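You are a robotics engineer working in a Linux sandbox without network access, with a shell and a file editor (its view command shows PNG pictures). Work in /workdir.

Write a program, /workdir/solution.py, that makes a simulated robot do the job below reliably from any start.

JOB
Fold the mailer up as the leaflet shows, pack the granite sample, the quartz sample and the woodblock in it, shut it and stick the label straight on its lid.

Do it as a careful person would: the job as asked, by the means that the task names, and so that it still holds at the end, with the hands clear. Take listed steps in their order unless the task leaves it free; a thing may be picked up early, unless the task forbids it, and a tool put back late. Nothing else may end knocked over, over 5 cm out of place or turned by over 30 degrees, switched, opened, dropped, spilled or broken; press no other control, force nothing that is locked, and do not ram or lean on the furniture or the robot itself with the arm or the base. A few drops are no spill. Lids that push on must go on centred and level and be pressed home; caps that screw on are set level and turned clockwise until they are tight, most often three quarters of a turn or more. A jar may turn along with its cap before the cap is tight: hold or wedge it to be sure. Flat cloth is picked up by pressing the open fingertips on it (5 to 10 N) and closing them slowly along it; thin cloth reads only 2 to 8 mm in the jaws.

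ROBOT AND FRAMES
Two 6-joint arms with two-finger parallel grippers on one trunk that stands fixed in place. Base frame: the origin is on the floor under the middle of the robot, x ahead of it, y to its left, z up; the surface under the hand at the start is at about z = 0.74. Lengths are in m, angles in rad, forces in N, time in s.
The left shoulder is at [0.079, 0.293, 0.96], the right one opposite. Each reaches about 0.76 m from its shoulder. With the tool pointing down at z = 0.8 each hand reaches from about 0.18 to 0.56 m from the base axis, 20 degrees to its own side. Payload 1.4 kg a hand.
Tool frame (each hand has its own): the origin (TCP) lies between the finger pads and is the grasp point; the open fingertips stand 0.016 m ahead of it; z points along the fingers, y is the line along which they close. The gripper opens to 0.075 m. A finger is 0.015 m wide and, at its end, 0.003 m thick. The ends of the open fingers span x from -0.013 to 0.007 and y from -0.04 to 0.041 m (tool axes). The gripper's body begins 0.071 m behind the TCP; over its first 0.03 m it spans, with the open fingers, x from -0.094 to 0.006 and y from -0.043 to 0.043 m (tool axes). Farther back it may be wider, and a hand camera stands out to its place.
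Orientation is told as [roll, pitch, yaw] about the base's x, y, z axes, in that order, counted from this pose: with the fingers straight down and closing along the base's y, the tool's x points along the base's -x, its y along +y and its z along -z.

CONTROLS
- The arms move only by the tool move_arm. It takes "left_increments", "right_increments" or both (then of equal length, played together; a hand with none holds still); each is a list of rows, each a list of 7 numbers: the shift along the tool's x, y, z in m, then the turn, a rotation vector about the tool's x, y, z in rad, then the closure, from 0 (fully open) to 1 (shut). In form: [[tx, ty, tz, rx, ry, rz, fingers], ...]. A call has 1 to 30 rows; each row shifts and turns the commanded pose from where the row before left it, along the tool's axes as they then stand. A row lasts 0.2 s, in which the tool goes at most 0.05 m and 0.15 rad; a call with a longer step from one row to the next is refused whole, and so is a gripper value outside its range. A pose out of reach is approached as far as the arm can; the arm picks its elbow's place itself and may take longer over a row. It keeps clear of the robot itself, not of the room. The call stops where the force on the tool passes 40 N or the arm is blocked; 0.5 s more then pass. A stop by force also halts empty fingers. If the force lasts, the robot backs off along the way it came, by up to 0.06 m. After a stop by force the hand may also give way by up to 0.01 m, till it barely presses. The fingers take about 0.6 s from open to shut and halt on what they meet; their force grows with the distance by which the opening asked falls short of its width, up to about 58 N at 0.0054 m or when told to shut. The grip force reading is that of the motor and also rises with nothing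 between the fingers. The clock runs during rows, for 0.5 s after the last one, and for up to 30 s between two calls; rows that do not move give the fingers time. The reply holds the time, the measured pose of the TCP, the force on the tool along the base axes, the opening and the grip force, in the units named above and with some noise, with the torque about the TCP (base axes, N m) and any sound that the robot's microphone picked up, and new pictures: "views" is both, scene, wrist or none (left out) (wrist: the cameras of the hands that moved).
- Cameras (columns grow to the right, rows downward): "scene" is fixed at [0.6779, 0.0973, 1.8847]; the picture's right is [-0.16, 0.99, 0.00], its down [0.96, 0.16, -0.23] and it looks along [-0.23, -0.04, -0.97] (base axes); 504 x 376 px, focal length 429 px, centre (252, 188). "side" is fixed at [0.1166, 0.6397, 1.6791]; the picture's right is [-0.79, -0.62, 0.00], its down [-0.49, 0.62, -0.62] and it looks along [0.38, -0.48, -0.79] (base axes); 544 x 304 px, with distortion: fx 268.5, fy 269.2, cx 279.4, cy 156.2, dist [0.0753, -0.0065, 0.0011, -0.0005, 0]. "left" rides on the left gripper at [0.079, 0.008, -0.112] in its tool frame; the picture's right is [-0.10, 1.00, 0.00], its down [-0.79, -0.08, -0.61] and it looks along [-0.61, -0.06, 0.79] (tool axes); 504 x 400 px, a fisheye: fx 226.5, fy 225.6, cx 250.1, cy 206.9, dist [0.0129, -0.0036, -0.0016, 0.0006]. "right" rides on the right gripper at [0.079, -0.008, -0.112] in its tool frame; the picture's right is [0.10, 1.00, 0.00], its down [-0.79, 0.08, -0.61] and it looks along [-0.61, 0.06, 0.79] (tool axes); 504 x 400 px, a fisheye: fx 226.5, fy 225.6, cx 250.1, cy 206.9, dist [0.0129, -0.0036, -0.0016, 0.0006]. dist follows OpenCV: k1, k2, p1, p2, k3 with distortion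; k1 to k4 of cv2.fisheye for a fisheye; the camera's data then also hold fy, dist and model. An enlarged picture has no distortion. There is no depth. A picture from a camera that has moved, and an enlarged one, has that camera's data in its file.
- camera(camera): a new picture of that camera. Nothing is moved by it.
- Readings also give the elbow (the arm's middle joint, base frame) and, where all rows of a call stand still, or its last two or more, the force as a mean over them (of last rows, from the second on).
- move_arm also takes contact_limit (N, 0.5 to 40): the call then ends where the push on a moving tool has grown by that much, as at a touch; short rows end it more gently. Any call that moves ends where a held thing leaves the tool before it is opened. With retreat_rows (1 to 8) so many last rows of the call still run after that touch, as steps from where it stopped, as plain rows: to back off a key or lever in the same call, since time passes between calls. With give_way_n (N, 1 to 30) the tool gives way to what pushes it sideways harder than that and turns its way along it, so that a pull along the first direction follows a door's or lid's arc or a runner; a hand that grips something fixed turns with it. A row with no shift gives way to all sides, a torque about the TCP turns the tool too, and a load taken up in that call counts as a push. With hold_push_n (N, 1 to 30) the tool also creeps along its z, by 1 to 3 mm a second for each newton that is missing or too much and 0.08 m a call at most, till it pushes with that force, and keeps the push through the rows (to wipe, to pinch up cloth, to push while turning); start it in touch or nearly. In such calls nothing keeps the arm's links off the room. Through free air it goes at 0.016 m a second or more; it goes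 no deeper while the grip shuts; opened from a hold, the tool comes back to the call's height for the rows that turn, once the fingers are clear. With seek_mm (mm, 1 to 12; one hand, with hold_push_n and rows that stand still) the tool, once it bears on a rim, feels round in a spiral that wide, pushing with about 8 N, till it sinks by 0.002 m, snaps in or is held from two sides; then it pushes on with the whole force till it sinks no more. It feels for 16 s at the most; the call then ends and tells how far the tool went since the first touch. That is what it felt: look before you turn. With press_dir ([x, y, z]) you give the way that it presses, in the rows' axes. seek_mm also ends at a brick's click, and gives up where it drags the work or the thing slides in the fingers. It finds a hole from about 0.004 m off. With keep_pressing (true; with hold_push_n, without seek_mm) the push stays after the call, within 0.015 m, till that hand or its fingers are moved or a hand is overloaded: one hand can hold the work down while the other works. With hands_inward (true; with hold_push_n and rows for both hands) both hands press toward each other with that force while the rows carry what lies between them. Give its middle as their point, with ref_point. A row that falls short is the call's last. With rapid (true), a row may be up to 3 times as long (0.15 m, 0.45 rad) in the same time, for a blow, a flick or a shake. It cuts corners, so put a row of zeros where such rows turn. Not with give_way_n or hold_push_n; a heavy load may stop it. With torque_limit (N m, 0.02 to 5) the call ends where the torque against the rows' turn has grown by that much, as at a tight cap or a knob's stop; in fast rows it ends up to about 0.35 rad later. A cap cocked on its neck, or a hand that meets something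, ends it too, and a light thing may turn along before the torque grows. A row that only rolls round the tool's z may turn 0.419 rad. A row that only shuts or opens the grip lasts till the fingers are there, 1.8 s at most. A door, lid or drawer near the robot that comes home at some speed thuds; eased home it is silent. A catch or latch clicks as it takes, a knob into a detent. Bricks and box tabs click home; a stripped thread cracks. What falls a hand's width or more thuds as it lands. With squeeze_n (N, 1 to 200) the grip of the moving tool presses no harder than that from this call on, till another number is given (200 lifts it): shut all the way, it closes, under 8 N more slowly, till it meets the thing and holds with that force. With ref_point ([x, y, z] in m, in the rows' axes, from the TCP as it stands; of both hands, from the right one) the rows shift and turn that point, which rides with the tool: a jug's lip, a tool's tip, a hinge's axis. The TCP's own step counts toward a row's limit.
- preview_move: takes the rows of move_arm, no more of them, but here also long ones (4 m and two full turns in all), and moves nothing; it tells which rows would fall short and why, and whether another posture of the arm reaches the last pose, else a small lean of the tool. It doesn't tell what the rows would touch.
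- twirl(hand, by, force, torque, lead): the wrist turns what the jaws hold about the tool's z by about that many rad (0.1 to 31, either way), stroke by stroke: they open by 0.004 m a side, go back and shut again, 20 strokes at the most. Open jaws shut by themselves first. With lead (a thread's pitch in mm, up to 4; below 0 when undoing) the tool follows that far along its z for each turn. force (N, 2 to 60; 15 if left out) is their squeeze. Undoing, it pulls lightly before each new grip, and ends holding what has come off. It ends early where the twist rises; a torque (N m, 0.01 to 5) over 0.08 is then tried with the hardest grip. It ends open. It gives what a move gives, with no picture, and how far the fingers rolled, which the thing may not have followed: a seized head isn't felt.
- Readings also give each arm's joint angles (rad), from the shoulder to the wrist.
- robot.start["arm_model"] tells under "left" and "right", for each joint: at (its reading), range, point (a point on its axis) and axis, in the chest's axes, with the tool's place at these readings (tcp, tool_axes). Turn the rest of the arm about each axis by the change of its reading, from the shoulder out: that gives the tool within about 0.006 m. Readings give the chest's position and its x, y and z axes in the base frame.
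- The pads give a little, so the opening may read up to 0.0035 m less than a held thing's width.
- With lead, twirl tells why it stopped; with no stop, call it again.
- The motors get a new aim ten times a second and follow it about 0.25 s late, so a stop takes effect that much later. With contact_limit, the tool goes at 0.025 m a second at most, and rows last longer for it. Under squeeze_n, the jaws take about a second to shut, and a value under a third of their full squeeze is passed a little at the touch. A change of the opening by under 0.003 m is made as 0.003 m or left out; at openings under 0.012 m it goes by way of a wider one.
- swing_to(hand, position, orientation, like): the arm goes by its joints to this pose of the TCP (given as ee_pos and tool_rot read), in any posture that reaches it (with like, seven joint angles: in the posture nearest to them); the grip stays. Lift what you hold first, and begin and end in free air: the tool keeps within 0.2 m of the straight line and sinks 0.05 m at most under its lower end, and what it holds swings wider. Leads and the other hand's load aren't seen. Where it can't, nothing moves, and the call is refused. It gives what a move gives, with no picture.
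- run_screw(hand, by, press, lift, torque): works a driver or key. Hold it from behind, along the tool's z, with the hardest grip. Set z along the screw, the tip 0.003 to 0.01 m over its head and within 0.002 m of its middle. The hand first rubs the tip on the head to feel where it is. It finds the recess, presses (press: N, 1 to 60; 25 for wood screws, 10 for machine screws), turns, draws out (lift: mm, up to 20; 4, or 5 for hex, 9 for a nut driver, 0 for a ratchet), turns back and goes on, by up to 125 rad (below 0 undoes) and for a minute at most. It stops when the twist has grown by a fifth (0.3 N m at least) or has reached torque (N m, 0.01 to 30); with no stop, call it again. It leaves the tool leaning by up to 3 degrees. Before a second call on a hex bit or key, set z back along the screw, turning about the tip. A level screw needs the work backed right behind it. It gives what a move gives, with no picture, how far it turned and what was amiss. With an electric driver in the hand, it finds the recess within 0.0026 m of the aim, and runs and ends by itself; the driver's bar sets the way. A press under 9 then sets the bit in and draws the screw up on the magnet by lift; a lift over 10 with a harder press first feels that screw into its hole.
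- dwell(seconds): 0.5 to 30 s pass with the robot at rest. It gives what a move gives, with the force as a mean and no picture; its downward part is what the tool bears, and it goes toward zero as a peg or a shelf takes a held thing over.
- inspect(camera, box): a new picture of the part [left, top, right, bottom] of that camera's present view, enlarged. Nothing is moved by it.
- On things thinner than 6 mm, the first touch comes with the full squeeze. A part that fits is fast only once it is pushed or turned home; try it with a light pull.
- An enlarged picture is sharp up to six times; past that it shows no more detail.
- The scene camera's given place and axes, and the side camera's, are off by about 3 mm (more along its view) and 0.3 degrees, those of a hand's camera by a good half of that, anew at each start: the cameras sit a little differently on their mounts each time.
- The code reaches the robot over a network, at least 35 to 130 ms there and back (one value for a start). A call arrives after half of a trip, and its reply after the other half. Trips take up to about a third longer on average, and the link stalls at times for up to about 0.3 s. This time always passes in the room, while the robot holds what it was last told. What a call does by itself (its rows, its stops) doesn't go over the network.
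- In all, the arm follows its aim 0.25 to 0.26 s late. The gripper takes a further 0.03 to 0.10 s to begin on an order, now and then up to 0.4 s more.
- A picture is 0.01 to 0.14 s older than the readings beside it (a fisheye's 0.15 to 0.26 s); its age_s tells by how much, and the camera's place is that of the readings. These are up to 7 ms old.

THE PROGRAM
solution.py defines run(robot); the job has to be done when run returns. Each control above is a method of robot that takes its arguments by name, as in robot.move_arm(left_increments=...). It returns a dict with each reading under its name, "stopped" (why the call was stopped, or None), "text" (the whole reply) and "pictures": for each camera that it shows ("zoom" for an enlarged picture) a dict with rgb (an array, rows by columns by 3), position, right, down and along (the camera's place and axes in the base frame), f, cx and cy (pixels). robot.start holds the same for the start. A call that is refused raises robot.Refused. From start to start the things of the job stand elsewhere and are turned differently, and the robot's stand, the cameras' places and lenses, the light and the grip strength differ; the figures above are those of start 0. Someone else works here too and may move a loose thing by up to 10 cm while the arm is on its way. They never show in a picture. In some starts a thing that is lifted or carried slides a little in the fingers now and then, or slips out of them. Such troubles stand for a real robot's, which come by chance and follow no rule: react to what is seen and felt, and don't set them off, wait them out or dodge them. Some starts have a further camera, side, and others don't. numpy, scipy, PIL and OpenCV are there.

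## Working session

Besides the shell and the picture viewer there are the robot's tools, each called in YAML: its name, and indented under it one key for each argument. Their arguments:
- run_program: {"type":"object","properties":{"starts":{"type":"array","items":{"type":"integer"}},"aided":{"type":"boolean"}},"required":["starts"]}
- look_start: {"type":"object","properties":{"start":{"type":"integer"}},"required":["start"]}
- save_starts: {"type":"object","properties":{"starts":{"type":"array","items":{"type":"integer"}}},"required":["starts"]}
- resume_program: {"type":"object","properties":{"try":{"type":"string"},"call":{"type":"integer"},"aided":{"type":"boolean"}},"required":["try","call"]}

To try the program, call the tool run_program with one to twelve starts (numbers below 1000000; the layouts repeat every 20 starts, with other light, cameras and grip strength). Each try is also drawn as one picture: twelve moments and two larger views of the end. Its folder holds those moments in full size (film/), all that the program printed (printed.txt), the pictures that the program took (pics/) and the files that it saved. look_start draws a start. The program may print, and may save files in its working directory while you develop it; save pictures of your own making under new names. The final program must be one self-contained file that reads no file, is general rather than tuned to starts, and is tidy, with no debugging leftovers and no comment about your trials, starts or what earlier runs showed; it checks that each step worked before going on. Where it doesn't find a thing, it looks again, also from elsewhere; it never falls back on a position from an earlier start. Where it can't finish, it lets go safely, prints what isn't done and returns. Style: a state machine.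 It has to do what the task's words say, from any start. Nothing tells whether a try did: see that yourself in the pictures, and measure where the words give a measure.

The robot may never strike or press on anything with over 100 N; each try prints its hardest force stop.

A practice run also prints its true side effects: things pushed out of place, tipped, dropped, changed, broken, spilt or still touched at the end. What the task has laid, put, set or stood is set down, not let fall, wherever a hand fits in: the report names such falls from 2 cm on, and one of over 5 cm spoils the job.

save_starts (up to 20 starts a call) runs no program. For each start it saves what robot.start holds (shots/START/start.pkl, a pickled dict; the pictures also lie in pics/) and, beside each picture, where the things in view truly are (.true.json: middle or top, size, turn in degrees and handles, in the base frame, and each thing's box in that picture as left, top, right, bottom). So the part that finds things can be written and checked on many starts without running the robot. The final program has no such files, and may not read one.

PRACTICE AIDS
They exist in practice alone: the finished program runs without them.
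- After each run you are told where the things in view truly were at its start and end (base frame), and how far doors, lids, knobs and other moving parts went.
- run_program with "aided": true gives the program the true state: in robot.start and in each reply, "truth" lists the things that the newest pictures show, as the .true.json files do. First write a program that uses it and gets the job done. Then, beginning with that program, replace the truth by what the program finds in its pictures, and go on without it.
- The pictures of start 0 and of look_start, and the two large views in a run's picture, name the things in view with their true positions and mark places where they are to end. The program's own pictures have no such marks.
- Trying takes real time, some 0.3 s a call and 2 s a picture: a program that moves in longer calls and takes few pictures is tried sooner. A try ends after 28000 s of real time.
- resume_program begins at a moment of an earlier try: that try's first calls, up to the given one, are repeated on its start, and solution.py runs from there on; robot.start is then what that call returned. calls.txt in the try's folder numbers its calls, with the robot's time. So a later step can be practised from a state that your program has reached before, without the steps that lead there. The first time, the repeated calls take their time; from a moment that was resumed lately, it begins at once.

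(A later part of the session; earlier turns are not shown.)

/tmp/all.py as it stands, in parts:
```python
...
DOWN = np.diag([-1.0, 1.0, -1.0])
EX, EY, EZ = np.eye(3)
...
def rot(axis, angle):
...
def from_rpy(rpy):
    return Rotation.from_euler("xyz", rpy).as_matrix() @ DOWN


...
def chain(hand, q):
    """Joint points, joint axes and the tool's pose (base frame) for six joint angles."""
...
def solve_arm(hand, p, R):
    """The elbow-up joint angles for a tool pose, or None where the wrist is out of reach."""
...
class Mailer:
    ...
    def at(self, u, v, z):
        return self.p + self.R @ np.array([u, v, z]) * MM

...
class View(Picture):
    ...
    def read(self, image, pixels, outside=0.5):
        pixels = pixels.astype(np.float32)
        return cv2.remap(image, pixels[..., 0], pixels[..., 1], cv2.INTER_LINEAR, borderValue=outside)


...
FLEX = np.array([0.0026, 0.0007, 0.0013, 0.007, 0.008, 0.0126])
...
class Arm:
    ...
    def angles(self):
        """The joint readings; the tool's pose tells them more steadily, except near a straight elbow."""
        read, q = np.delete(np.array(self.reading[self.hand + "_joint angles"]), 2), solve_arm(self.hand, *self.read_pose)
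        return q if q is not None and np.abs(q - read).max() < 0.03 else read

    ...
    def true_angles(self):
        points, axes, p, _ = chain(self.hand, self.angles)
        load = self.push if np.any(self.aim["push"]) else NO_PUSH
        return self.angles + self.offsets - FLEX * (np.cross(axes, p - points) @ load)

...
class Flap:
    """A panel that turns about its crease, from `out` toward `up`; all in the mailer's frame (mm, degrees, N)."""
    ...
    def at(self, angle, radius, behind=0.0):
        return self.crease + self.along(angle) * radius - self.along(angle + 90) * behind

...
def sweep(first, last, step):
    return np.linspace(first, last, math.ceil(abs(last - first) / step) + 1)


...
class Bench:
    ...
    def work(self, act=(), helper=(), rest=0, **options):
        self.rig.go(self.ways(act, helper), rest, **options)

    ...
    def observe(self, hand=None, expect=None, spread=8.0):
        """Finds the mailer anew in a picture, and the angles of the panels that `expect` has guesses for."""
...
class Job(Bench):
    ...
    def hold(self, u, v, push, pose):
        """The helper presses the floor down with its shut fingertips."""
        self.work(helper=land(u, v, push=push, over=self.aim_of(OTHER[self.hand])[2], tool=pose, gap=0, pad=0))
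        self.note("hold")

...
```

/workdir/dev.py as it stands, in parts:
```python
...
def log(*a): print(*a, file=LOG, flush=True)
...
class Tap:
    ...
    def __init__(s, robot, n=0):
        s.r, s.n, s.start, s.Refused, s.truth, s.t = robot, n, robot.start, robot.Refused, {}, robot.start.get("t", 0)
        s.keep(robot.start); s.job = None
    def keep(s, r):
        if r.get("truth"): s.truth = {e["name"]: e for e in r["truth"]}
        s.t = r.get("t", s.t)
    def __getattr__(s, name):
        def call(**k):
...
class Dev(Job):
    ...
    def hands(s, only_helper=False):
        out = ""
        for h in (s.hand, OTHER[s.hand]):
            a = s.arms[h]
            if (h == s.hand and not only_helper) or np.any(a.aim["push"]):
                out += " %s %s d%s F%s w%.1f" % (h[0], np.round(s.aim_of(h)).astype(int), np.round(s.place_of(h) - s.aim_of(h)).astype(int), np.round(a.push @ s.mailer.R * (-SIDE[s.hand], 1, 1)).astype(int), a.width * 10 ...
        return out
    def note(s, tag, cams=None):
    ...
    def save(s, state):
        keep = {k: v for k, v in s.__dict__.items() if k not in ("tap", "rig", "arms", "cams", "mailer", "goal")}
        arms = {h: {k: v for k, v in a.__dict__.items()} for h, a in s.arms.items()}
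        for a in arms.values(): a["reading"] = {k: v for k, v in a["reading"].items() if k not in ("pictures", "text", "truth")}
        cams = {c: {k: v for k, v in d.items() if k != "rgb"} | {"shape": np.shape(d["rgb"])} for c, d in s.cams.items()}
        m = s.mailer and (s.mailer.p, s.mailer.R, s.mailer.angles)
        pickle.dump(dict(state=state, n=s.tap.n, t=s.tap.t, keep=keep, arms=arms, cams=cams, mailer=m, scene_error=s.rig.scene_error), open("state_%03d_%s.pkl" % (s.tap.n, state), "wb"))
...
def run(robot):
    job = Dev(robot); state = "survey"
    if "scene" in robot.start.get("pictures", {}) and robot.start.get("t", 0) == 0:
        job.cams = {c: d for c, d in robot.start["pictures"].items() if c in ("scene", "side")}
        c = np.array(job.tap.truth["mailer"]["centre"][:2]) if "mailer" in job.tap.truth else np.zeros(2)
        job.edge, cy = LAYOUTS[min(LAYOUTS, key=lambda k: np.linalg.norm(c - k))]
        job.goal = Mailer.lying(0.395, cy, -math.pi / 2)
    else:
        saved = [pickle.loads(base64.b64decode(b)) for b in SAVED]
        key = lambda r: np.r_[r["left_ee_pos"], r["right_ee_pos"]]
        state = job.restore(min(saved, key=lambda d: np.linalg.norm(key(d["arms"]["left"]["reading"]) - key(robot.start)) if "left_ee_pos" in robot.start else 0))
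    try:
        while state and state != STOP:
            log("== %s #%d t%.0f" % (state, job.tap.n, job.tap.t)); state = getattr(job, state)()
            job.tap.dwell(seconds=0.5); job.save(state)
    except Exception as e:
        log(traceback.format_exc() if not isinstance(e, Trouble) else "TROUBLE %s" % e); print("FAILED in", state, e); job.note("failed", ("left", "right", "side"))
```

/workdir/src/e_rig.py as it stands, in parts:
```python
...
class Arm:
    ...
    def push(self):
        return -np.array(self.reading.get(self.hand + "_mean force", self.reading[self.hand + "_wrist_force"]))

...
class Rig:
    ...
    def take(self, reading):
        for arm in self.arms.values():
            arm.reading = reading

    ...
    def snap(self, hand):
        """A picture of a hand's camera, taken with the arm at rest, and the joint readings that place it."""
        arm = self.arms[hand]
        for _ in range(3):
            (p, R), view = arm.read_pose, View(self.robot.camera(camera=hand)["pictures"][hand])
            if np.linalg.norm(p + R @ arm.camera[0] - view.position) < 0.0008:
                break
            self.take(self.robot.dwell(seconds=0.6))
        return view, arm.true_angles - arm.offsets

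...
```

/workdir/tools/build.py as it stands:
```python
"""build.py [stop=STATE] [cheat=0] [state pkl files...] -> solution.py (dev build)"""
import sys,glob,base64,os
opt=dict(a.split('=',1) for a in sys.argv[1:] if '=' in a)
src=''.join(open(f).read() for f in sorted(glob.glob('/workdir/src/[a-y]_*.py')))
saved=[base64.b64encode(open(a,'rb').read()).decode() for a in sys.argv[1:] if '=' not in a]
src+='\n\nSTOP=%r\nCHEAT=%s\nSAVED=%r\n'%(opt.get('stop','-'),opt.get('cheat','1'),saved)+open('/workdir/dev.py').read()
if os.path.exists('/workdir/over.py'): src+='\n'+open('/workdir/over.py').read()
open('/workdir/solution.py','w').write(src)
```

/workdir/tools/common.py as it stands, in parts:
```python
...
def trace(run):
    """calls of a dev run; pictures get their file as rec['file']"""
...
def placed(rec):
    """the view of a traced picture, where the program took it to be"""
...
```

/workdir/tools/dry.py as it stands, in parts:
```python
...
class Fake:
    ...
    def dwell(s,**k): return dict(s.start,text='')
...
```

View /workdir/runs/017_start2/film.png

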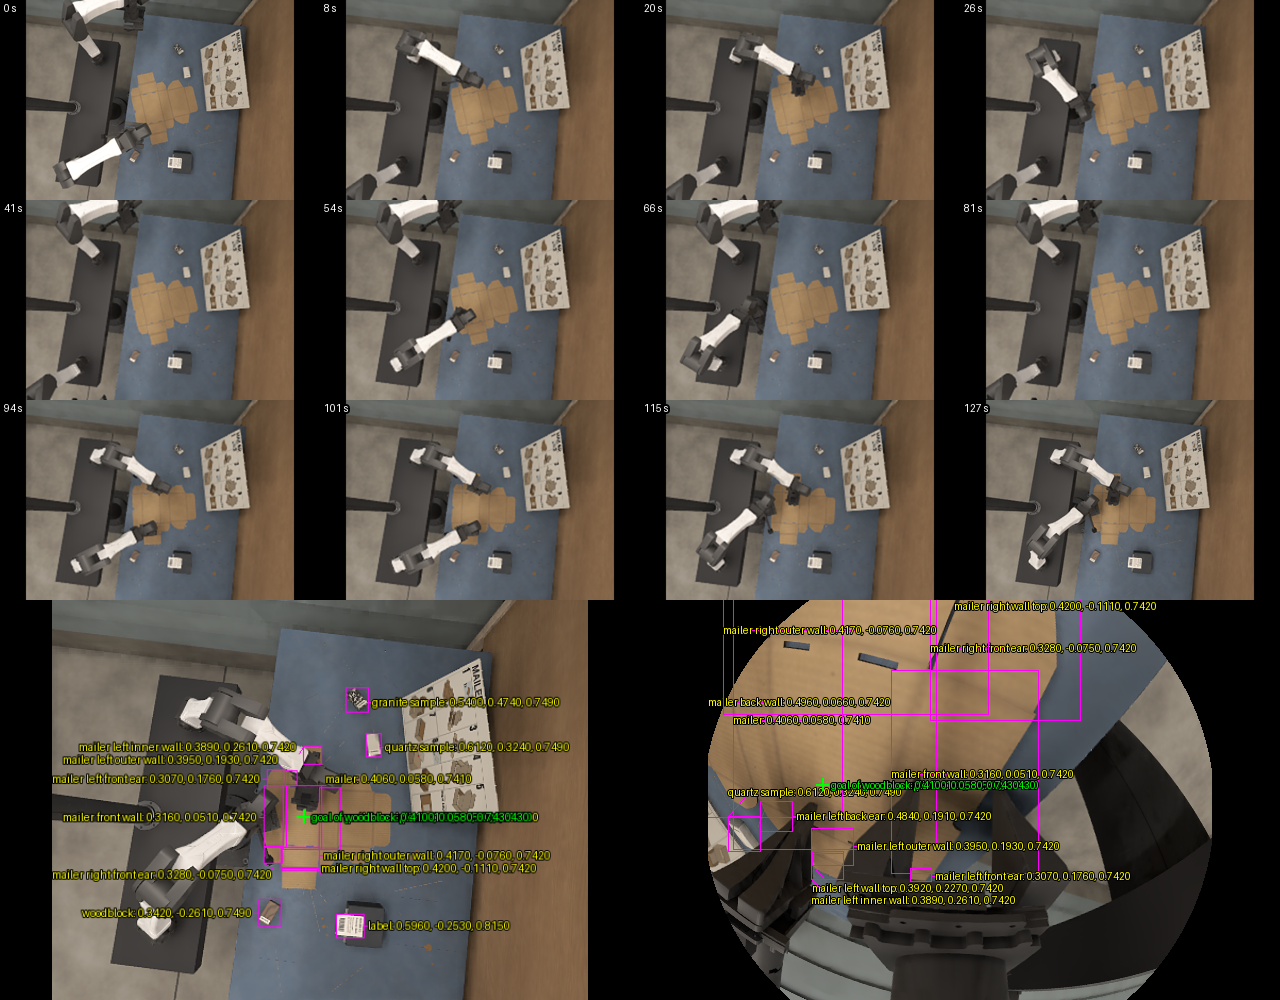

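```bash
cd /workdir; sed -i 's/view.position) < 0.0008:/view.position) < 0.004:/' src/e_rig.py
cat > over.py <<'E'
def _fw(self):
    self.hand = "right"
    self.work([dict(at=(45, -133, 60), tool=(108, 8, -8), pad=1, gap=50)],
              [dict(at=(-40, 22, 60), tool=(-95, 38, 0), gap=0, pad=0)], rest=2)
    self.observe(self.hand)
    self.hold(-40, 22, 14, (-95, 38, 0))
    for k in range(3):
        self.rig.take(self.tap.dwell(seconds=1)); log("dwell", self.hands())
    flap, inward, onward, top = Flap((45, -59, 1.5), (0, -1, 0), 63), 9, 2.5, 39
    reach, outside = flap.length, flap.at(0, flap.length + 11)
    way = [dict(at=(*outside[:2], 14)), dict(at=(*outside[:2], -1), pace=4), dict(push=(0, 0, -4), rows=2),
           dict(at=flap.at(0, reach + 5, 1.5), push=(0, 0, -2), rows=2),
           dict(at=flap.at(0, reach, 1.5), push=flap.push(0, 4, -2), rows=3),
           dict(push=flap.push(0, 6, -2), rows=2), dict(push=flap.push(0, 8, -2), rows=2), dict(push=flap.push(0, inward, -2), rows=2)]
    for a in sweep(0, top, 3)[1:]:
        way.append(dict(at=flap.at(a, reach) - (0, 0, 1.5), push=flap.push(a, inward, onward * min(1, 0.3 + a / 13))))
    for i, p in enumerate(way):
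        self.work([p]); log("step", i, self.hands(), self.arms["left"].reading["left_ft_torque"])
        if i in (4, 7, 10, 14): self.note("s%d" % i, ("right", "side"))
    self.note("pried", ("right", "side"))
Dev.front_wall = _fw
E
python tools/build.py runs/017_start2/state_085_front_wall.pkl; sed -n 83,88p runs/017_start2/calls.txt
```

```text
83 103.1 s move_arm
84 103.2 s camera
85 104.4 s dwell
86 108.2 s move_arm
87 108.3 s camera
88 109.5 s dwell
```

resume_program:
  try: "017_start2"
  call: 85
  aided: true

```text
start 2: the program crashed; ended at 104 s after 0 calls; force stops 0; side effects: none; picture: runs/018_start2/film.png
truly, at the start (base frame, m): mailer middle [0.415, 0.061, 0.741], turned -70.0 degrees; granite sample middle [0.54, 0.474, 0.749], turned 45.0 degrees; mailer inside top [0.418, 0.063, 0.743], turned -70.0 degrees; quartz sample middle [0.612, 0.324, 0.749], turned 15.0 degrees; woodblock middle [0.342, -0.261, 0.749], turned -23.0 degrees; label middle [0.596, -0.253, 0.815], turned -88.0 degrees; mailer right front ear middle [0.373, -0.088, 0.741], turned to -0.0 degrees (shut 90.0, open 0.0); mailer front wall middle [0.33, 0.031, 0.741], turned to 0.0 degrees (shut 90.0, open 0.0); mailer right outer wall middle [0.46, -0.066, 0.741], turned to -0.0 degrees (shut 90.0, open 0.0); mailer right wall top middle [0.472, -0.099, 0.741], turned to 0.0 degrees (shut 90.0, open 0.0); mailer right inner wall middle [0.484, -0.131, 0.741], turned to 0.0 degrees (shut 90.0, open 0.0); mailer right back ear middle [0.541, -0.027, 0.741], turned to 0.0 degrees (shut 90.0, open 0.0); mailer left front ear middle [0.288, 0.15, 0.741], turned to -0.0 degrees (shut 90.0, open 0.0); mailer back wall middle [0.5, 0.092, 0.741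], turned to -0.0 degrees (shut 90.0, open 0.0); mailer left inner wall middle [0.345, 0.253, 0.741], turned to 0.0 degrees (shut 90.0, open 0.0); mailer left outer wall middle [0.369, 0.188, 0.741], turned to -0.0 degrees (shut 90.0, open 0.0)
truly, at the end (base frame, m): mailer middle [0.403, 0.058, 0.742], turned -87.0 degrees; granite sample middle [0.54, 0.474, 0.749], turned 45.0 degrees; mailer inside top [0.407, 0.058, 0.743], turned -87.0 degrees; quartz sample middle [0.612, 0.324, 0.749], turned 15.0 degrees; woodblock middle [0.342, -0.261, 0.749], turned -23.0 degrees; label middle [0.596, -0.253, 0.815], turned -88.0 degrees; mailer left outer wall middle [0.394, 0.193, 0.741], turned to -0.0 degrees (shut 90.0, open 0.0); mailer right outer wall middle [0.411, -0.077, 0.741], turned to -0.0 degrees (shut 90.0, open 0.0); mailer left wall top middle [0.392, 0.228, 0.742], turned to 0.2 degrees (shut 90.0, open 0.0); mailer right wall top middle [0.413, -0.112, 0.742], turned to 0.4 degrees (shut 90.0, open 0.0); mailer left inner wall middle [0.39, 0.262, 0.742], turned to -0.0 degrees (shut 90.0, open 0.0); mailer right front ear middle [0.321, -0.073, 0.742], turned to 0.0 degrees (shut 90.0, open 0.0); mailer right inner wall middle [0.415, -0.146, 0.742], turned to -0.0 degrees (shut 90.0, open 0.0); mailer left back ear middle [0.484, 0.189, 0.742], turned to 0.1 degrees (shut 90.0, open 0.0); mailer left front ear middle [0.306, 0.179, 0.742], turned to 0.1 degrees (shut 90.0, open 0.0); mailer right back ear middle [0.499, -0.063, 0.742], turned to 0.0 degrees (shut 90.0, open 0.0)
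truly, parts that move: mailer right front ear turns from 90 (shut) to 0 (open) degrees: -0 at the start, -0 to -0 on the way, 0 at the end; mailer front wall turns from 90 (shut) to 0 (open) degrees: 0 at the start, 0 to 0 on the way, 0 at the end; mailer right outer wall turns from 90 (shut) to 0 (open) degrees: -0 at the start, -0 to -0 on the way, -0 at the end; mailer right wall top turns from 90 (shut) to 0 (open) degrees: 0 at the start, 0 to 0.4 on the way, 0.4 at the end; mailer right inner wall turns from 90 (shut) to 0 (open) degrees: 0 at the start, 0 to 0 on the way, -0 at the end; mailer right back ear turns from 90 (shut) to 0 (open) degrees: 0 at the start, 0 to 0 on the way, 0 at the end; mailer left front ear turns from 90 (shut) to 0 (open) degrees: -0 at the start, -0 to 0.1 on the way, 0.1 at the end; mailer back wall turns from 90 (shut) to 0 (open) degrees: -0 at the start, -0 to -0 on the way, -0 at the end
Traceback (most recent call last):
  File "solution.py", line 1150, in run
    job = Dev(robot); state = "survey"
  File "solution.py", line 1101, in __init__
    s.tap = Tap(robot); super().__init__(s.tap); s.tap.job = s
                        ~~~~~~~~~~~~~~~~^^^^^^^
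  File "solution.py", line 721, in __init__
    self.rig = Rig(robot)
               ~~~^^^^^^^
  File "solution.py", line 552, in __init__
    self.arms = {hand: Arm(hand, robot.start) for hand in SIDE}
                       ~~~^^^^^^^^^^^^^^^^^^^
  File "solution.py", line 436, in __init__
    (p, R), camera = self.commanded, Picture(reading["pictures"][hand])
                                             ~~~~~~~~~~~~~~~~~~~^^^^^^
KeyError: 'left'
```

```bash
cd /workdir; python - <<'E'
s=open('dev.py').read()
s=s.replace("""        s.keep(robot.start); s.job = None
""","""        s.keep(robot.start); s.job = None
        if "left" not in (s.start.get("pictures") or {}):
            dummy = dict(rgb=np.zeros((4, 4, 3), np.uint8), position=[0, 0, 0], right=[1, 0, 0], down=[0, 1, 0], along=[0, 0, 1], f=1, cx=1, cy=1)
            s.start = {**s.start, "pictures": {"left": dummy, "right": dummy}}
""")
s=s.replace('if "scene" in robot.start.get("pictures", {}) and','if "scene" in (robot.start.get("pictures") or {}) and')
open('dev.py','w').write(s)
E
python tools/build.py runs/017_start2/state_085_front_wall.pkl
```

```text
(no output)
```

resume_program:
  try: "017_start2"
  call: 85
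  aided: true

```text
start 2: the program ran to its end; ended at 137 s after 38 calls; force stops 0; side effects: sample box is still touched; picture: runs/019_start2/film.png
truly, at the start (base frame, m): mailer middle [0.415, 0.061, 0.741], turned -70.0 degrees; granite sample middle [0.54, 0.474, 0.749], turned 45.0 degrees; mailer inside top [0.418, 0.063, 0.743], turned -70.0 degrees; quartz sample middle [0.612, 0.324, 0.749], turned 15.0 degrees; woodblock middle [0.342, -0.261, 0.749], turned -23.0 degrees; label middle [0.596, -0.253, 0.815], turned -88.0 degrees; mailer right front ear middle [0.373, -0.088, 0.741], turned to -0.0 degrees (shut 90.0, open 0.0); mailer front wall middle [0.33, 0.031, 0.741], turned to 0.0 degrees (shut 90.0, open 0.0); mailer right outer wall middle [0.46, -0.066, 0.741], turned to -0.0 degrees (shut 90.0, open 0.0); mailer right wall top middle [0.472, -0.099, 0.741], turned to 0.0 degrees (shut 90.0, open 0.0); mailer right inner wall middle [0.484, -0.131, 0.741], turned to 0.0 degrees (shut 90.0, open 0.0); mailer right back ear middle [0.541, -0.027, 0.741], turned to 0.0 degrees (shut 90.0, open 0.0); mailer left front ear middle [0.288, 0.15, 0.741], turned to -0.0 degrees (shut 90.0, open 0.0); mailer back wall middle [0.5, 0.092, 0.741], turned to -0.0 degrees (shut 90.0, open 0.0); mailer left inner wall middle [0.345, 0.253, 0.741], turned to 0.0 degrees (shut 90.0, open 0.0); mailer left outer wall middle [0.369, 0.188, 0.741], turned to -0.0 degrees (shut 90.0, open 0.0)
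truly, at the end (base frame, m): mailer middle [0.416, 0.059, 0.741], turned -81.0 degrees; granite sample middle [0.54, 0.474, 0.749], turned 45.0 degrees; mailer inside top [0.42, 0.06, 0.743], turned -81.0 degrees; quartz sample middle [0.612, 0.324, 0.749], turned 15.0 degrees; woodblock middle [0.342, -0.261, 0.749], turned -23.0 degrees; label middle [0.596, -0.253, 0.815], turned -88.0 degrees; mailer left outer wall middle [0.395, 0.193, 0.742], turned to 0.2 degrees (shut 90.0, open 0.0); mailer front wall middle [0.327, 0.045, 0.742], turned to 0.0 degrees (shut 90.0, open 0.0); mailer back wall middle [0.506, 0.074, 0.741], turned to 0.0 degrees (shut 90.0, open 0.0); mailer left back ear middle [0.484, 0.198, 0.742], turned to 0.1 degrees (shut 90.0, open 0.0); mailer left wall top middle [0.389, 0.227, 0.742], turned to 0.2 degrees (shut 90.0, open 0.0); mailer left front ear middle [0.308, 0.17, 0.742], turned to 0.1 degrees (shut 90.0, open 0.0); mailer right front ear middle [0.348, -0.079, 0.742], turned to 0.0 degrees (shut 90.0, open 0.0); mailer right outer wall middle [0.438, -0.074, 0.742], turned to 0.1 degrees (shut 90.0, open 0.0); mailer left inner wall middle [0.384, 0.261, 0.742], turned to -0.0 degrees (shut 90.0, open 0.0); mailer right wall top middle [0.443, -0.108, 0.742], turned to 0.3 degrees (shut 90.0, open 0.0)
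truly, parts that move: mailer right front ear turns from 90 (shut) to 0 (open) degrees: -0 at the start, -0 to -0 on the way, 0 at the end; mailer front wall turns from 90 (shut) to 0 (open) degrees: 0 at the start, 0 to 0.1 on the way, 0 at the end; mailer right outer wall turns from 90 (shut) to 0 (open) degrees: -0 at the start, -0 to 0.1 on the way, 0.1 at the end; mailer right wall top turns from 90 (shut) to 0 (open) degrees: 0 at the start, 0 to 0.4 on the way, 0.3 at the end; mailer right inner wall turns from 90 (shut) to 0 (open) degrees: 0 at the start, 0 to 0 on the way, -0 at the end; mailer right back ear turns from 90 (shut) to 0 (open) degrees: 0 at the start, 0 to 0 on the way, 0 at the end; mailer left front ear turns from 90 (shut) to 0 (open) degrees: -0 at the start, -0 to 0.1 on the way, 0.1 at the end; mailer back wall turns from 90 (shut) to 0 (open) degrees: -0 at the start, -0 to -0 on the way, 0 at the end
```

```bash
cd /workdir; cut -c1-220 runs/019_start2/log.txt
```

```text
== front_wall #85 t104
  look #87 right n=255  pose err [-2.3 -1.5  0. ] 0.9 tilt 0
hold l [-40  22   2] d[-1  0  4] F[  0   0 -18] w0.0
dwell  r [  47 -132   59] d[-1 -2 -1] F[0 0 0] w50.0 l [-40  22   2] d[-1 -1  4] F[  1   0 -18] w0.0
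dwell  r [  47 -132   59] d[-1 -2 -1] F[0 0 0] w50.0 l [-40  22   2] d[-1 -1  4] F[  1   1 -18] w0.0
dwell  r [  47 -132   59] d[-1 -2 -1] F[0 0 0] w50.0 l [-40  22   2] d[-1 -1  4] F[  1   1 -18] w0.0
step 0  r [  45 -133   14] d[ 1 -3 -2] F[ 0  0 -1] w50.0 l [-40  22   2] d[-1 -1  4] F[  1   1 -18] w0.0 [-0.04, -0.04, -0.01]
step 1  r [  45 -133   -1] d[ 1 -3  2] F[ 0  1 -3] w50.0 l [-40  22   2] d[-1 -1  4] F[  1   1 -18] w0.0 [-0.04, 0.02, -0.03]
step 2  r [  45 -133   -1] d[ 0 -2  3] F[ 0  1 -7] w49.8 l [-40  22   2] d[-1 -1  4] F[  1   0 -18] w0.0 [-0.09, 0.02, -0.01]
step 3  r [  45 -127    0] d[ 3 -7  1] F[-1  2 -2] w50.0 l [-40  22   2] d[ 0 -2  4] F[  0   2 -17] w0.0 [-0.08, 0.06, 0.05]
step 4  r [  45 -122    0] d[ 1 -1  1] F[-1  5 -1] w50.2 l [-40  22   2] d[-1 -1  4] F[  1   1 -18] w0.0 [-0.06, 0.03, 0.01]
s4 #97 t121 r [  45 -122    0] d[ 1 -1  1] F[-1  5 -1] w50.2 l [-40  22   2] d[-1 -1  4] F[  1   1 -18] w0.0 |  | pose err [-2.3 -1.5  1. ] -0.1 tilt 0
step 5  r [  45 -122    0] d[ 1 -1  0] F[-1  7 -2] w50.3 l [-40  22   2] d[-1 -1  3] F[  1   1 -17] w0.0 [-0.1, 0.01, 0.01]
step 6  r [  45 -122    0] d[ 6 11  1] F[-1  5  0] w50.3 l [-40  22   2] d[-1  3  4] F[  1   0 -17] w0.0 [-0.09, -0.01, 0.01]
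step 7  r [  45 -122    0] d[ 8 15  1] F[-3  8 -1] w50.3 l [-40  22   2] d[-3  5  3] F[  2   0 -16] w0.0 [-0.08, 0.02, 0.05]
s7 #102 t125 r [  45 -122    0] d[ 8 15  1] F[-3  8 -1] w50.3 l [-40  22   2] d[-3  5  3] F[  2   0 -16] w0.0 |  | pose err [ -2.1 -13.5   1. ] -5.1 tilt 0
step 8  r [  45 -122    3] d[-14  62  21] F[-1  0  0] w50.0 l [-40  22   2] d[-2  5  4] F[  2   1 -20] w0.0 [-0.06, -0.03, 0.0]
step 9  r [  45 -122    7] d[-18  69  28] F[0 0 1] w50.0 l [-40  22   2] d[-2  6  4] F[  1  -1 -19] w0.0 [-0.08, -0.05, -0.01]
step 10  r [  45 -121   10] d[-19  71  29] F[ 0 -1 -1] w50.0 l [-40  22   2] d[-2  6  4] F[  1   0 -18] w0.0 [-0.08, 0.0, 0.03]
s10 #107 t127 r [  45 -121   10] d[-19  71  29] F[ 0 -1 -1] w50.0 l [-40  22   2] d[-2  6  4] F[  1   0 -18] w0.0 |  | pose err [ -2.2 -14.5   1. ] -5.1 tilt 0
step 11  r [  45 -121   13] d[-20  70  27] F[ 1 -1  1] w50.0 l [-40  22   2] d[-2  6  4] F[  1   0 -18] w0.0 [-0.05, -0.01, 0.0]
step 12  r [  45 -120   16] d[-19  70  26] F[ 2 -1  0] w50.0 l [-40  22   2] d[-2  5  4] F[  1   1 -18] w0.0 [-0.06, -0.04, 0.01]
step 13  r [  45 -119   19] d[-15  68  24] F[-1  0  0] w50.0 l [-40  22   2] d[-2  5  4] F[  1   1 -18] w0.0 [-0.07, 0.02, 0.02]
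step 14  r [  45 -118   23] d[-16  68  24] F[0 0 0] w50.0 l [-40  22   2] d[-2  5  4] F[  0   0 -18] w0.0 [-0.04, 0.01, -0.02]
s14 #113 t131 r [  45 -118   23] d[-16  68  24] F[0 0 0] w50.0 l [-40  22   2] d[-2  5  4] F[  0   0 -18] w0.0 |  | pose err [ -2.2 -14.5   1. ] -5.1 tilt 0
step 15  r [  45 -117   26] d[-15  66  22] F[1 0 0] w50.0 l [-40  22   2] d[-3  5  4] F[  2   0 -16] w0.0 [-0.06, 0.0, 0.0]
step 16  r [  45 -115   29] d[-12  65  19] F[ 0 -1  1] w50.0 l [-40  22   2] d[-3  5  4] F[  2   1 -18] w0.0 [-0.02, -0.01, -0.02]
step 17  r [  45 -114   31] d[-13  64  18] F[ 1 -1  1] w50.0 l [-40  22   2] d[-2  6  4] F[  1   0 -18] w0.0 [-0.05, 0.0, -0.01]
step 18  r [  45 -112   34] d[-12  62  16] F[0 0 2] w50.0 l [-40  22   2] d[-2  6  4] F[  1  -1 -18] w0.0 [-0.03, -0.02, 0.04]
step 19  r [  45 -110   37] d[-10  60  15] F[0 0 0] w50.0 l [-40  22   2] d[-2  6  4] F[  1   0 -17] w0.0 [-0.06, -0.03, -0.05]
step 20  r [  45 -108   40] d[-9 58 13] F[-1  0  0] w50.0 l [-40  22   2] d[-2  6  4] F[  1  -1 -18] w0.0 [-0.01, -0.01, 0.0]
pried #121 t136 r [  45 -108   40] d[-9 58 13] F[-1  0  0] w50.0 l [-40  22   2] d[-2  6  4] F[  1  -1 -18] w0.0 |  | pose err [ -2.2 -14.5   1. ] -5.1 tilt 0
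```

```bash
cd /workdir; cat > over.py <<'E'
def _pry(self, flap, inward, onward, top):
    reach, outside = flap.length, flap.at(0, flap.length + 11)
    way = [dict(at=(*outside[:2], 14)), dict(at=(*outside[:2], -1), pace=4), dict(push=(0, 0, -4), rows=2),
           dict(at=flap.at(0, reach + 5, 1.5), push=(0, 0, -2), rows=2),
           dict(at=flap.at(0, reach, 1.5), push=flap.push(0, 4, -2), rows=3),
           dict(push=flap.push(0, inward, -2), rows=3)]
    self.work(way); self.note("in")
    way = [dict(at=flap.at(a, reach) - (0, 0, 1.5), push=flap.push(a, inward, onward * min(1, 0.3 + a / 13))) for a in sweep(0, top, 3)[1:]]
    for k in range(0, len(way), 3):
        self.work(way[k:k + 3]); self.note("up%d" % k)
        if self.true_angles().get("front", 9) < 1 and k > 0: break
    self.work([dict(push=(0, 0, 0), rows=2), dict(at=flap.at(top, reach + 14), rows=2)], rest=2)
def _fw(self):
    self.hand = "right"
    self.work([dict(at=(24, -133, 60), tool=(108, 8, -8), pad=1, gap=40)],
              [dict(at=(-10, 20, 60), tool=(-95, 38, -10), gap=0, pad=0)], rest=2)
    self.observe(self.hand)
    self.hold(-10, 20, 16, (-95, 38, -10))
    for inward in (4, 5.5, 7):
        _pry(self, Flap((24, -59, 1.5), (0, -1, 0), 63), inward, 2.5, 39)
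        self.observe(self.hand, {"front": 14})
        if self.mailer.angles["front"] > 7:
            break
Dev.front_wall = _fw
E
python tools/build.py runs/017_start2/state_085_front_wall.pkl; python tools/dry.py front_wall 0.40,0.058,-87 2>&1 | tail -12
```

```text
-- 0.40,0.058,-87
   _pry:1176<_fw:1189 r n=16 r:fron=-3@12
   _pry:1179<_fw:1189 r n=3 hh=15@2
   _pry:1179<_fw:1189 r n=3 hh=11@2
   _pry:1179<_fw:1189 r n=3 hh=7@2
   _pry:1179<_fw:1189 r n=1 hh=6@0
front_wall 20 s
```

```bash
cd /workdir; sed -i 's/(-10, 20, 60), tool=(-95, 38, -10)/(-14, 26, 60), tool=(-95, 38, -20)/; s/self.hold(-10, 20, 16, (-95, 38, -10))/self.hold(-14, 26, 17, (-95, 38, -20))/; s/gap=40/gap=45/' over.py; sed 's/(4, 5.5, 7)/(7,)/' -i over.py;  python tools/build.py; python tools/dry.py front_wall 0.40,0.058,-87 2>&1 | tail -12;  sed -i 's/(-95, 38, -20)/(-95, 38, 20)/g' over.py;  python tools/build.py; python tools/dry.py front_wall 0.40,0.058,-87 2>&1 | tail -12
```

```text
-- 0.40,0.058,-87
   _pry:1176<_fw:1189 r n=16 r:fron=-3@12
front_wall 20 s
-- 0.40,0.058,-87
   _fw:1184 r n=24 hh=-1@22 hh'=1@22
   hold:857<_fw:1187 r n=10 hh=-1@2 hh'=1@2
   _pry:1176<_fw:1189 r n=16 hh=-10@15 hh'=-6@12 r:fron=-3@12
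   _pry:1179<_fw:1189 r n=3 hh=-19@0 hh'=-6@2
   _pry:1179<_fw:1189 r n=3 hh=-14@0 hh'=-6@2
   _pry:1179<_fw:1189 r n=3 hh=-9@0 hh'=-7@2
   _pry:1179<_fw:1189 r n=3 hh=-9@2 hh'=-7@0
   _pry:1179<_fw:1189 r n=1 hh=-9@0 hh'=-7@0
   _pry:1181<_fw:1189 r n=6 hh=-4@0 hh'=-7@0
front_wall 20 s
```

```bash
cd /workdir; sed -i 's/(-95, 38, 20)/(-95, 38, -20)/g; s/(7,)/(4, 5.5, 7)/' over.py; python tools/build.py runs/017_start2/state_085_front_wall.pkl
```

```text
(no output)
```

resume_program:
  try: "017_start2"
  call: 85
  aided: true

```text
start 2: the program ran to its end; ended at 138 s after 28 calls; force stops 0; side effects: sample box is still touched; picture: runs/020_start2/film.png
truly, at the start (base frame, m): mailer middle [0.415, 0.061, 0.741], turned -70.0 degrees; granite sample middle [0.54, 0.474, 0.749], turned 45.0 degrees; mailer inside top [0.418, 0.063, 0.743], turned -70.0 degrees; quartz sample middle [0.612, 0.324, 0.749], turned 15.0 degrees; woodblock middle [0.342, -0.261, 0.749], turned -23.0 degrees; label middle [0.596, -0.253, 0.815], turned -88.0 degrees; mailer right front ear middle [0.373, -0.088, 0.741], turned to -0.0 degrees (shut 90.0, open 0.0); mailer front wall middle [0.33, 0.031, 0.741], turned to 0.0 degrees (shut 90.0, open 0.0); mailer right outer wall middle [0.46, -0.066, 0.741], turned to -0.0 degrees (shut 90.0, open 0.0); mailer right wall top middle [0.472, -0.099, 0.741], turned to 0.0 degrees (shut 90.0, open 0.0); mailer right inner wall middle [0.484, -0.131, 0.741], turned to 0.0 degrees (shut 90.0, open 0.0); mailer right back ear middle [0.541, -0.027, 0.741], turned to 0.0 degrees (shut 90.0, open 0.0); mailer left front ear middle [0.288, 0.15, 0.741], turned to -0.0 degrees (shut 90.0, open 0.0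); mailer back wall middle [0.5, 0.092, 0.741], turned to -0.0 degrees (shut 90.0, open 0.0); mailer left inner wall middle [0.345, 0.253, 0.741], turned to 0.0 degrees (shut 90.0, open 0.0); mailer left outer wall middle [0.369, 0.188, 0.741], turned to -0.0 degrees (shut 90.0, open 0.0)
truly, at the end (base frame, m): mailer middle [0.403, 0.058, 0.741], turned -86.0 degrees; granite sample middle [0.54, 0.474, 0.749], turned 45.0 degrees; mailer inside top [0.407, 0.058, 0.743], turned -86.0 degrees; quartz sample middle [0.612, 0.324, 0.749], turned 15.0 degrees; woodblock middle [0.342, -0.261, 0.749], turned -23.0 degrees; label middle [0.596, -0.253, 0.815], turned -88.0 degrees; mailer back wall middle [0.493, 0.064, 0.741], turned to 0.0 degrees (shut 90.0, open 0.0); mailer front wall middle [0.313, 0.052, 0.741], turned to 0.0 degrees (shut 90.0, open 0.0); mailer left outer wall middle [0.394, 0.193, 0.742], turned to 0.0 degrees (shut 90.0, open 0.0); mailer left back ear middle [0.484, 0.189, 0.742], turned to 0.1 degrees (shut 90.0, open 0.0); mailer right front ear middle [0.322, -0.074, 0.742], turned to 0.0 degrees (shut 90.0, open 0.0); mailer left wall top middle [0.392, 0.227, 0.742], turned to 0.2 degrees (shut 90.0, open 0.0); mailer lid middle [0.582, 0.069, 0.742], turned to -0.0 degrees (shut 90.0, open 0.0); mailer left front ear middle [0.306, 0.178, 0.742], turned to 0.1 degrees (shut 90.0, open 0.0); mailer right back ear middle [0.5, -0.062, 0.742], turned to 0.0 degrees (shut 90.0, open 0.0); mailer right outer wall middle [0.411, -0.077, 0.742], turned to 0.0 degrees (shut 90.0, open 0.0)
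truly, parts that move: mailer right front ear turns from 90 (shut) to 0 (open) degrees: -0 at the start, -0 to -0 on the way, 0 at the end; mailer front wall turns from 90 (shut) to 0 (open) degrees: 0 at the start, 0 to 0.4 on the way, 0 at the end; mailer right outer wall turns from 90 (shut) to 0 (open) degrees: -0 at the start, -0 to -0 on the way, 0 at the end; mailer right wall top turns from 90 (shut) to 0 (open) degrees: 0 at the start, 0 to 0.4 on the way, 0.4 at the end; mailer right inner wall turns from 90 (shut) to 0 (open) degrees: 0 at the start, 0 to 0 on the way, -0 at the end; mailer right back ear turns from 90 (shut) to 0 (open) degrees: 0 at the start, 0 to 0 on the way, 0 at the end; mailer left front ear turns from 90 (shut) to 0 (open) degrees: -0 at the start, -0 to 0.1 on the way, 0.1 at the end; mailer back wall turns from 90 (shut) to 0 (open) degrees: -0 at the start, -0 to -0 on the way, 0 at the end
```

```bash
cd /workdir; cut -c1-220 runs/020_start2/log.txt
```

```text
== front_wall #85 t104
  look #87 right n=210  pose err [-0.9 -0.1 -0.1] 0.6 tilt 0
hold l [-14  26   2] d[ 2 -2  5] F[ -1   1 -20] w0.0
in #90 t115 r [  24 -122    0] d[ 0 -2  1] F[-1  5 -2] w45.2 l [-14  26   2] d[ 1 -1  5] F[  0  -1 -20] w0.0 |  | pose err [-0.9 -0.1  0.9] 0.6 tilt 0
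up0 #92 t116 r [  24 -121   10] d[-8 28  9] F[ 0 -1  0] w44.8 l [-14  26   2] d[ 0 -2  5] F[  1   0 -20] w0.0 |  | pose err [-0.9 -0.1  0.9] 0.6 tilt 0
up3 #94 t118 r [  24 -119   19] d[-11  34  13] F[0 0 1] w44.8 l [-14  26   2] d[ 1 -2  5] F[  0   0 -21] w0.0 |  | pose err [-0.9 -0.1  0.9] 0.6 tilt 0
  look #96 right n=200 fron 1/0 pose err [-2.1 -1.2  1.2] 0.8 tilt 0
in #98 t124 r [  24 -122    0] d[ 0 -1  1] F[-1  6 -2] w45.4 l [-13  27   2] d[ 1 -1  5] F[ -1   0 -21] w0.0 |  | pose err [-2.1 -1.2  1.2] 0.8 tilt 0
up0 #100 t125 r [  24 -121   10] d[-7 37 12] F[-1 -1  2] w44.8 l [-13  27   2] d[ 1 -1  5] F[  1  -2 -21] w0.0 |  | pose err [-2.1 -1.2  1.2] 0.8 tilt 0
up3 #102 t126 r [  24 -119   19] d[-12  43  16] F[0 0 1] w44.8 l [-13  27   2] d[ 1 -1  5] F[  0  -1 -20] w0.0 |  | pose err [-2.1 -1.2  1.2] 0.8 tilt 0
  look #104 right n=198 fron 1/0 pose err [-2.2 -1.1  1.3] 0.8 tilt 0
in #106 t132 r [  24 -122    0] d[-2 -1  1] F[ 2  7 -3] w45.4 l [-13  27   2] d[ 1 -1  5] F[  0   0 -19] w0.0 |  | pose err [-2.2 -1.1  1.3] 0.8 tilt 0
up0 #108 t134 r [  24 -121   10] d[-6 39 12] F[ 0 -2  1] w44.8 l [-13  27   2] d[ 1 -2  5] F[  1   1 -22] w0.0 |  | pose err [-2.2 -1.1  1.3] -0.2 tilt 0
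up3 #110 t135 r [  24 -119   19] d[-14  54  20] F[-2  1 -1] w44.8 l [-13  27   2] d[ 2 -1  5] F[ -1  -1 -20] w0.0 |  | pose err [-2.2 -1.1  1.3] -0.2 tilt 0
  look #112 right n=200 fron 1/0 pose err [-2.  -0.7  1.5] -0.2 tilt 0
```

```bash
cd /workdir; cat > /tmp/a.py <<'E'
exec(open('/workdir/tools/common.py').read())
tr=trace('020_start2')
for n in (89,97,105):
    r=tr[n];a=r['arms']['right'];q=solve_arm('right',np.array(r['right_ee_pos']),from_rpy(r['right_tool_rot']))
    P,A,p,R=chain('right',q);F=-np.array(r['right_wrist_force']);q2=q+a['offsets']-FLEX*(np.cross(A,p-P)@F);R=chain('right',q2)[3]
    M=r['mailer'][1]@rot(EZ,math.pi/2);T=M.T@R@DOWN.T
    print(n,np.degrees(Rotation.from_matrix(T).as_euler('ZYX'))*[1,-1,1],F,r['right_ft_torque'],np.degrees(a['offsets']))
ims=[]
for n in (90,106):
    v=placed(tr[n]);im=Image.fromarray(v.rgb).rotate(180).crop((150,60,350,220)).resize((800,640),Image.BICUBIC);ims.append(im)
M=Image.new('RGB',(1600,640));[M.paste(im,(800*i,0)) for i,im in enumerate(ims)];M.save('view/a.png')
E
python /tmp/a.py; grep -l "pry\|PRY" exp/*.py; sed -n 1,60p exp/e9.py
```

```text
89 [107.6296   7.6037  -7.4624] [ 5.6  1.2 -2.6] [-0.01, 0.07, -0.07] [-0.0939  0.2988 -0.0708 -2.3763  0.3232 -2.8889]
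97 [107.4299   7.5711  -7.4914] [ 5.8  0.9 -1.9] [0.0, 0.14, -0.02] [-0.0939  0.2988 -0.0708 -2.3763  0.3232 -2.8889]
105 [107.7474   7.7811  -7.7215] [ 6.9 -1.6 -3.4] [-0.12, 0.22, -0.07] [-0.0939  0.2988 -0.0708 -2.3763  0.3232 -2.8889]
exp/e8.py
exp/flap.py
VAR=[(2,8,0,0),(6,8,0,0),(2,8,10,12),(6,8,10,12),(2,20,0,0),(6,20,0,0),(2,20,10,12),(6,20,10,12),(4,35,0,0),(4,8,10,-12),(4,8,-10,-12),(4,8,0,25)]
def run(robot):
    g=Rig(robot)
    g.truth={e['name']:e for e in robot.start['truth']};g.frame()
    H=g.yaw+90;Y=lambda y:abs(g.yaw-y)<1.5
    if Y(-102): h,o,side='left','right',1;fl=Flap(g,(-99.8,-85),(1,0),55.2,'left front ear');hd=hold(g,o,(85,-40),pitch_tool(H+90,35),22)
    if Y(-82): h,o,side='left','right',1;fl=Flap(g,(-99.8,85),(1,0),55.2,'left back ear');hd=hold(g,o,(85,30),pitch_tool(H+90,35),22)
    if Y(-74): h,o,side='left','right',1;fl=Flap(g,(-103.3,0),(1,0),131.2,'left inner wall');hd=hold(g,o,(60,0),pitch_tool(H+90,35),22)
    if Y(-70): h,o,side='right','left',1;fl=Flap(g,(30,-59),(0,1),63,'front wall');hd=hold(g,o,(0,115),pitch_tool(H-90,35),22)
    if Y(-106): h,o,side='right','left',-1;fl=Flap(g,(103.3,0),(-1,0),131.2,'right inner wall');hd=hold(g,o,(-60,0),pitch_tool(H-90,35),22)
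    L=fl.L;first={o:hd}
    for i,(N,lean,tilt,yaw) in enumerate(VAR):
        R,k=fl.tool(side,tilt,yaw,lean)
        way=[dict(p=fl.P(L+10,100),R=R,w=0.075,k=k,f=Z),dict(p=fl.P(L+10,15))] if first else [dict(p=fl.P(L+12,14),f=Z,n=2),dict(R=R,k=k)]
        g.move(**{h:way+[dict(p=fl.P(L+9,0),v=0.005),dict(f=[0,0,-5])]},**first,rest=2);first={}
        z=(g.tip(h)[2]-0.74)*1000;s='%s z %.1f Fz %.1f'%((N,lean,tilt,yaw),z,-g.force(h)[2])
        g.move(**{h:[dict(p=fl.P(L,z),f=fl.frc(0,N,-2),n=4)]},rest=2)
        st=lambda:'d %.1f z %.1f N %.1f Fz %.1f'%(-(g.tip(h)-fl.h)@fl.inw*1000-L,(g.tip(h)[2]-0.74)*1000,-g.force(h)@fl.inw,-g.force(h)[2])
        s+=' | '+st()
        if i in (1,3):
            pic=g.pic(h);u,v=pic.project(g.tip(h));robot.inspect(camera=h,box=[int(u-42),int(v-33),int(u+42),int(v+33)]);g.n+=1;s+=' #%d'%g.n
        g.move(**{h:[dict(p=fl.P(L-72/L,z+12),f=fl.frc(0,N,0),n=4)]},rest=2);s+=' | '+st()
        g.pic(h);e=g.truth.get(fl.name);m=g.truth.get('mailer')
        log(s,'=>',e and (e['now'],round(e['centre'][2]*1000-741.5,1)),m and np.round(g.M.T@(np.array(m['centre'])-g.c)*1000))
        if m and 'dry' not in robot.start and False: pass
```

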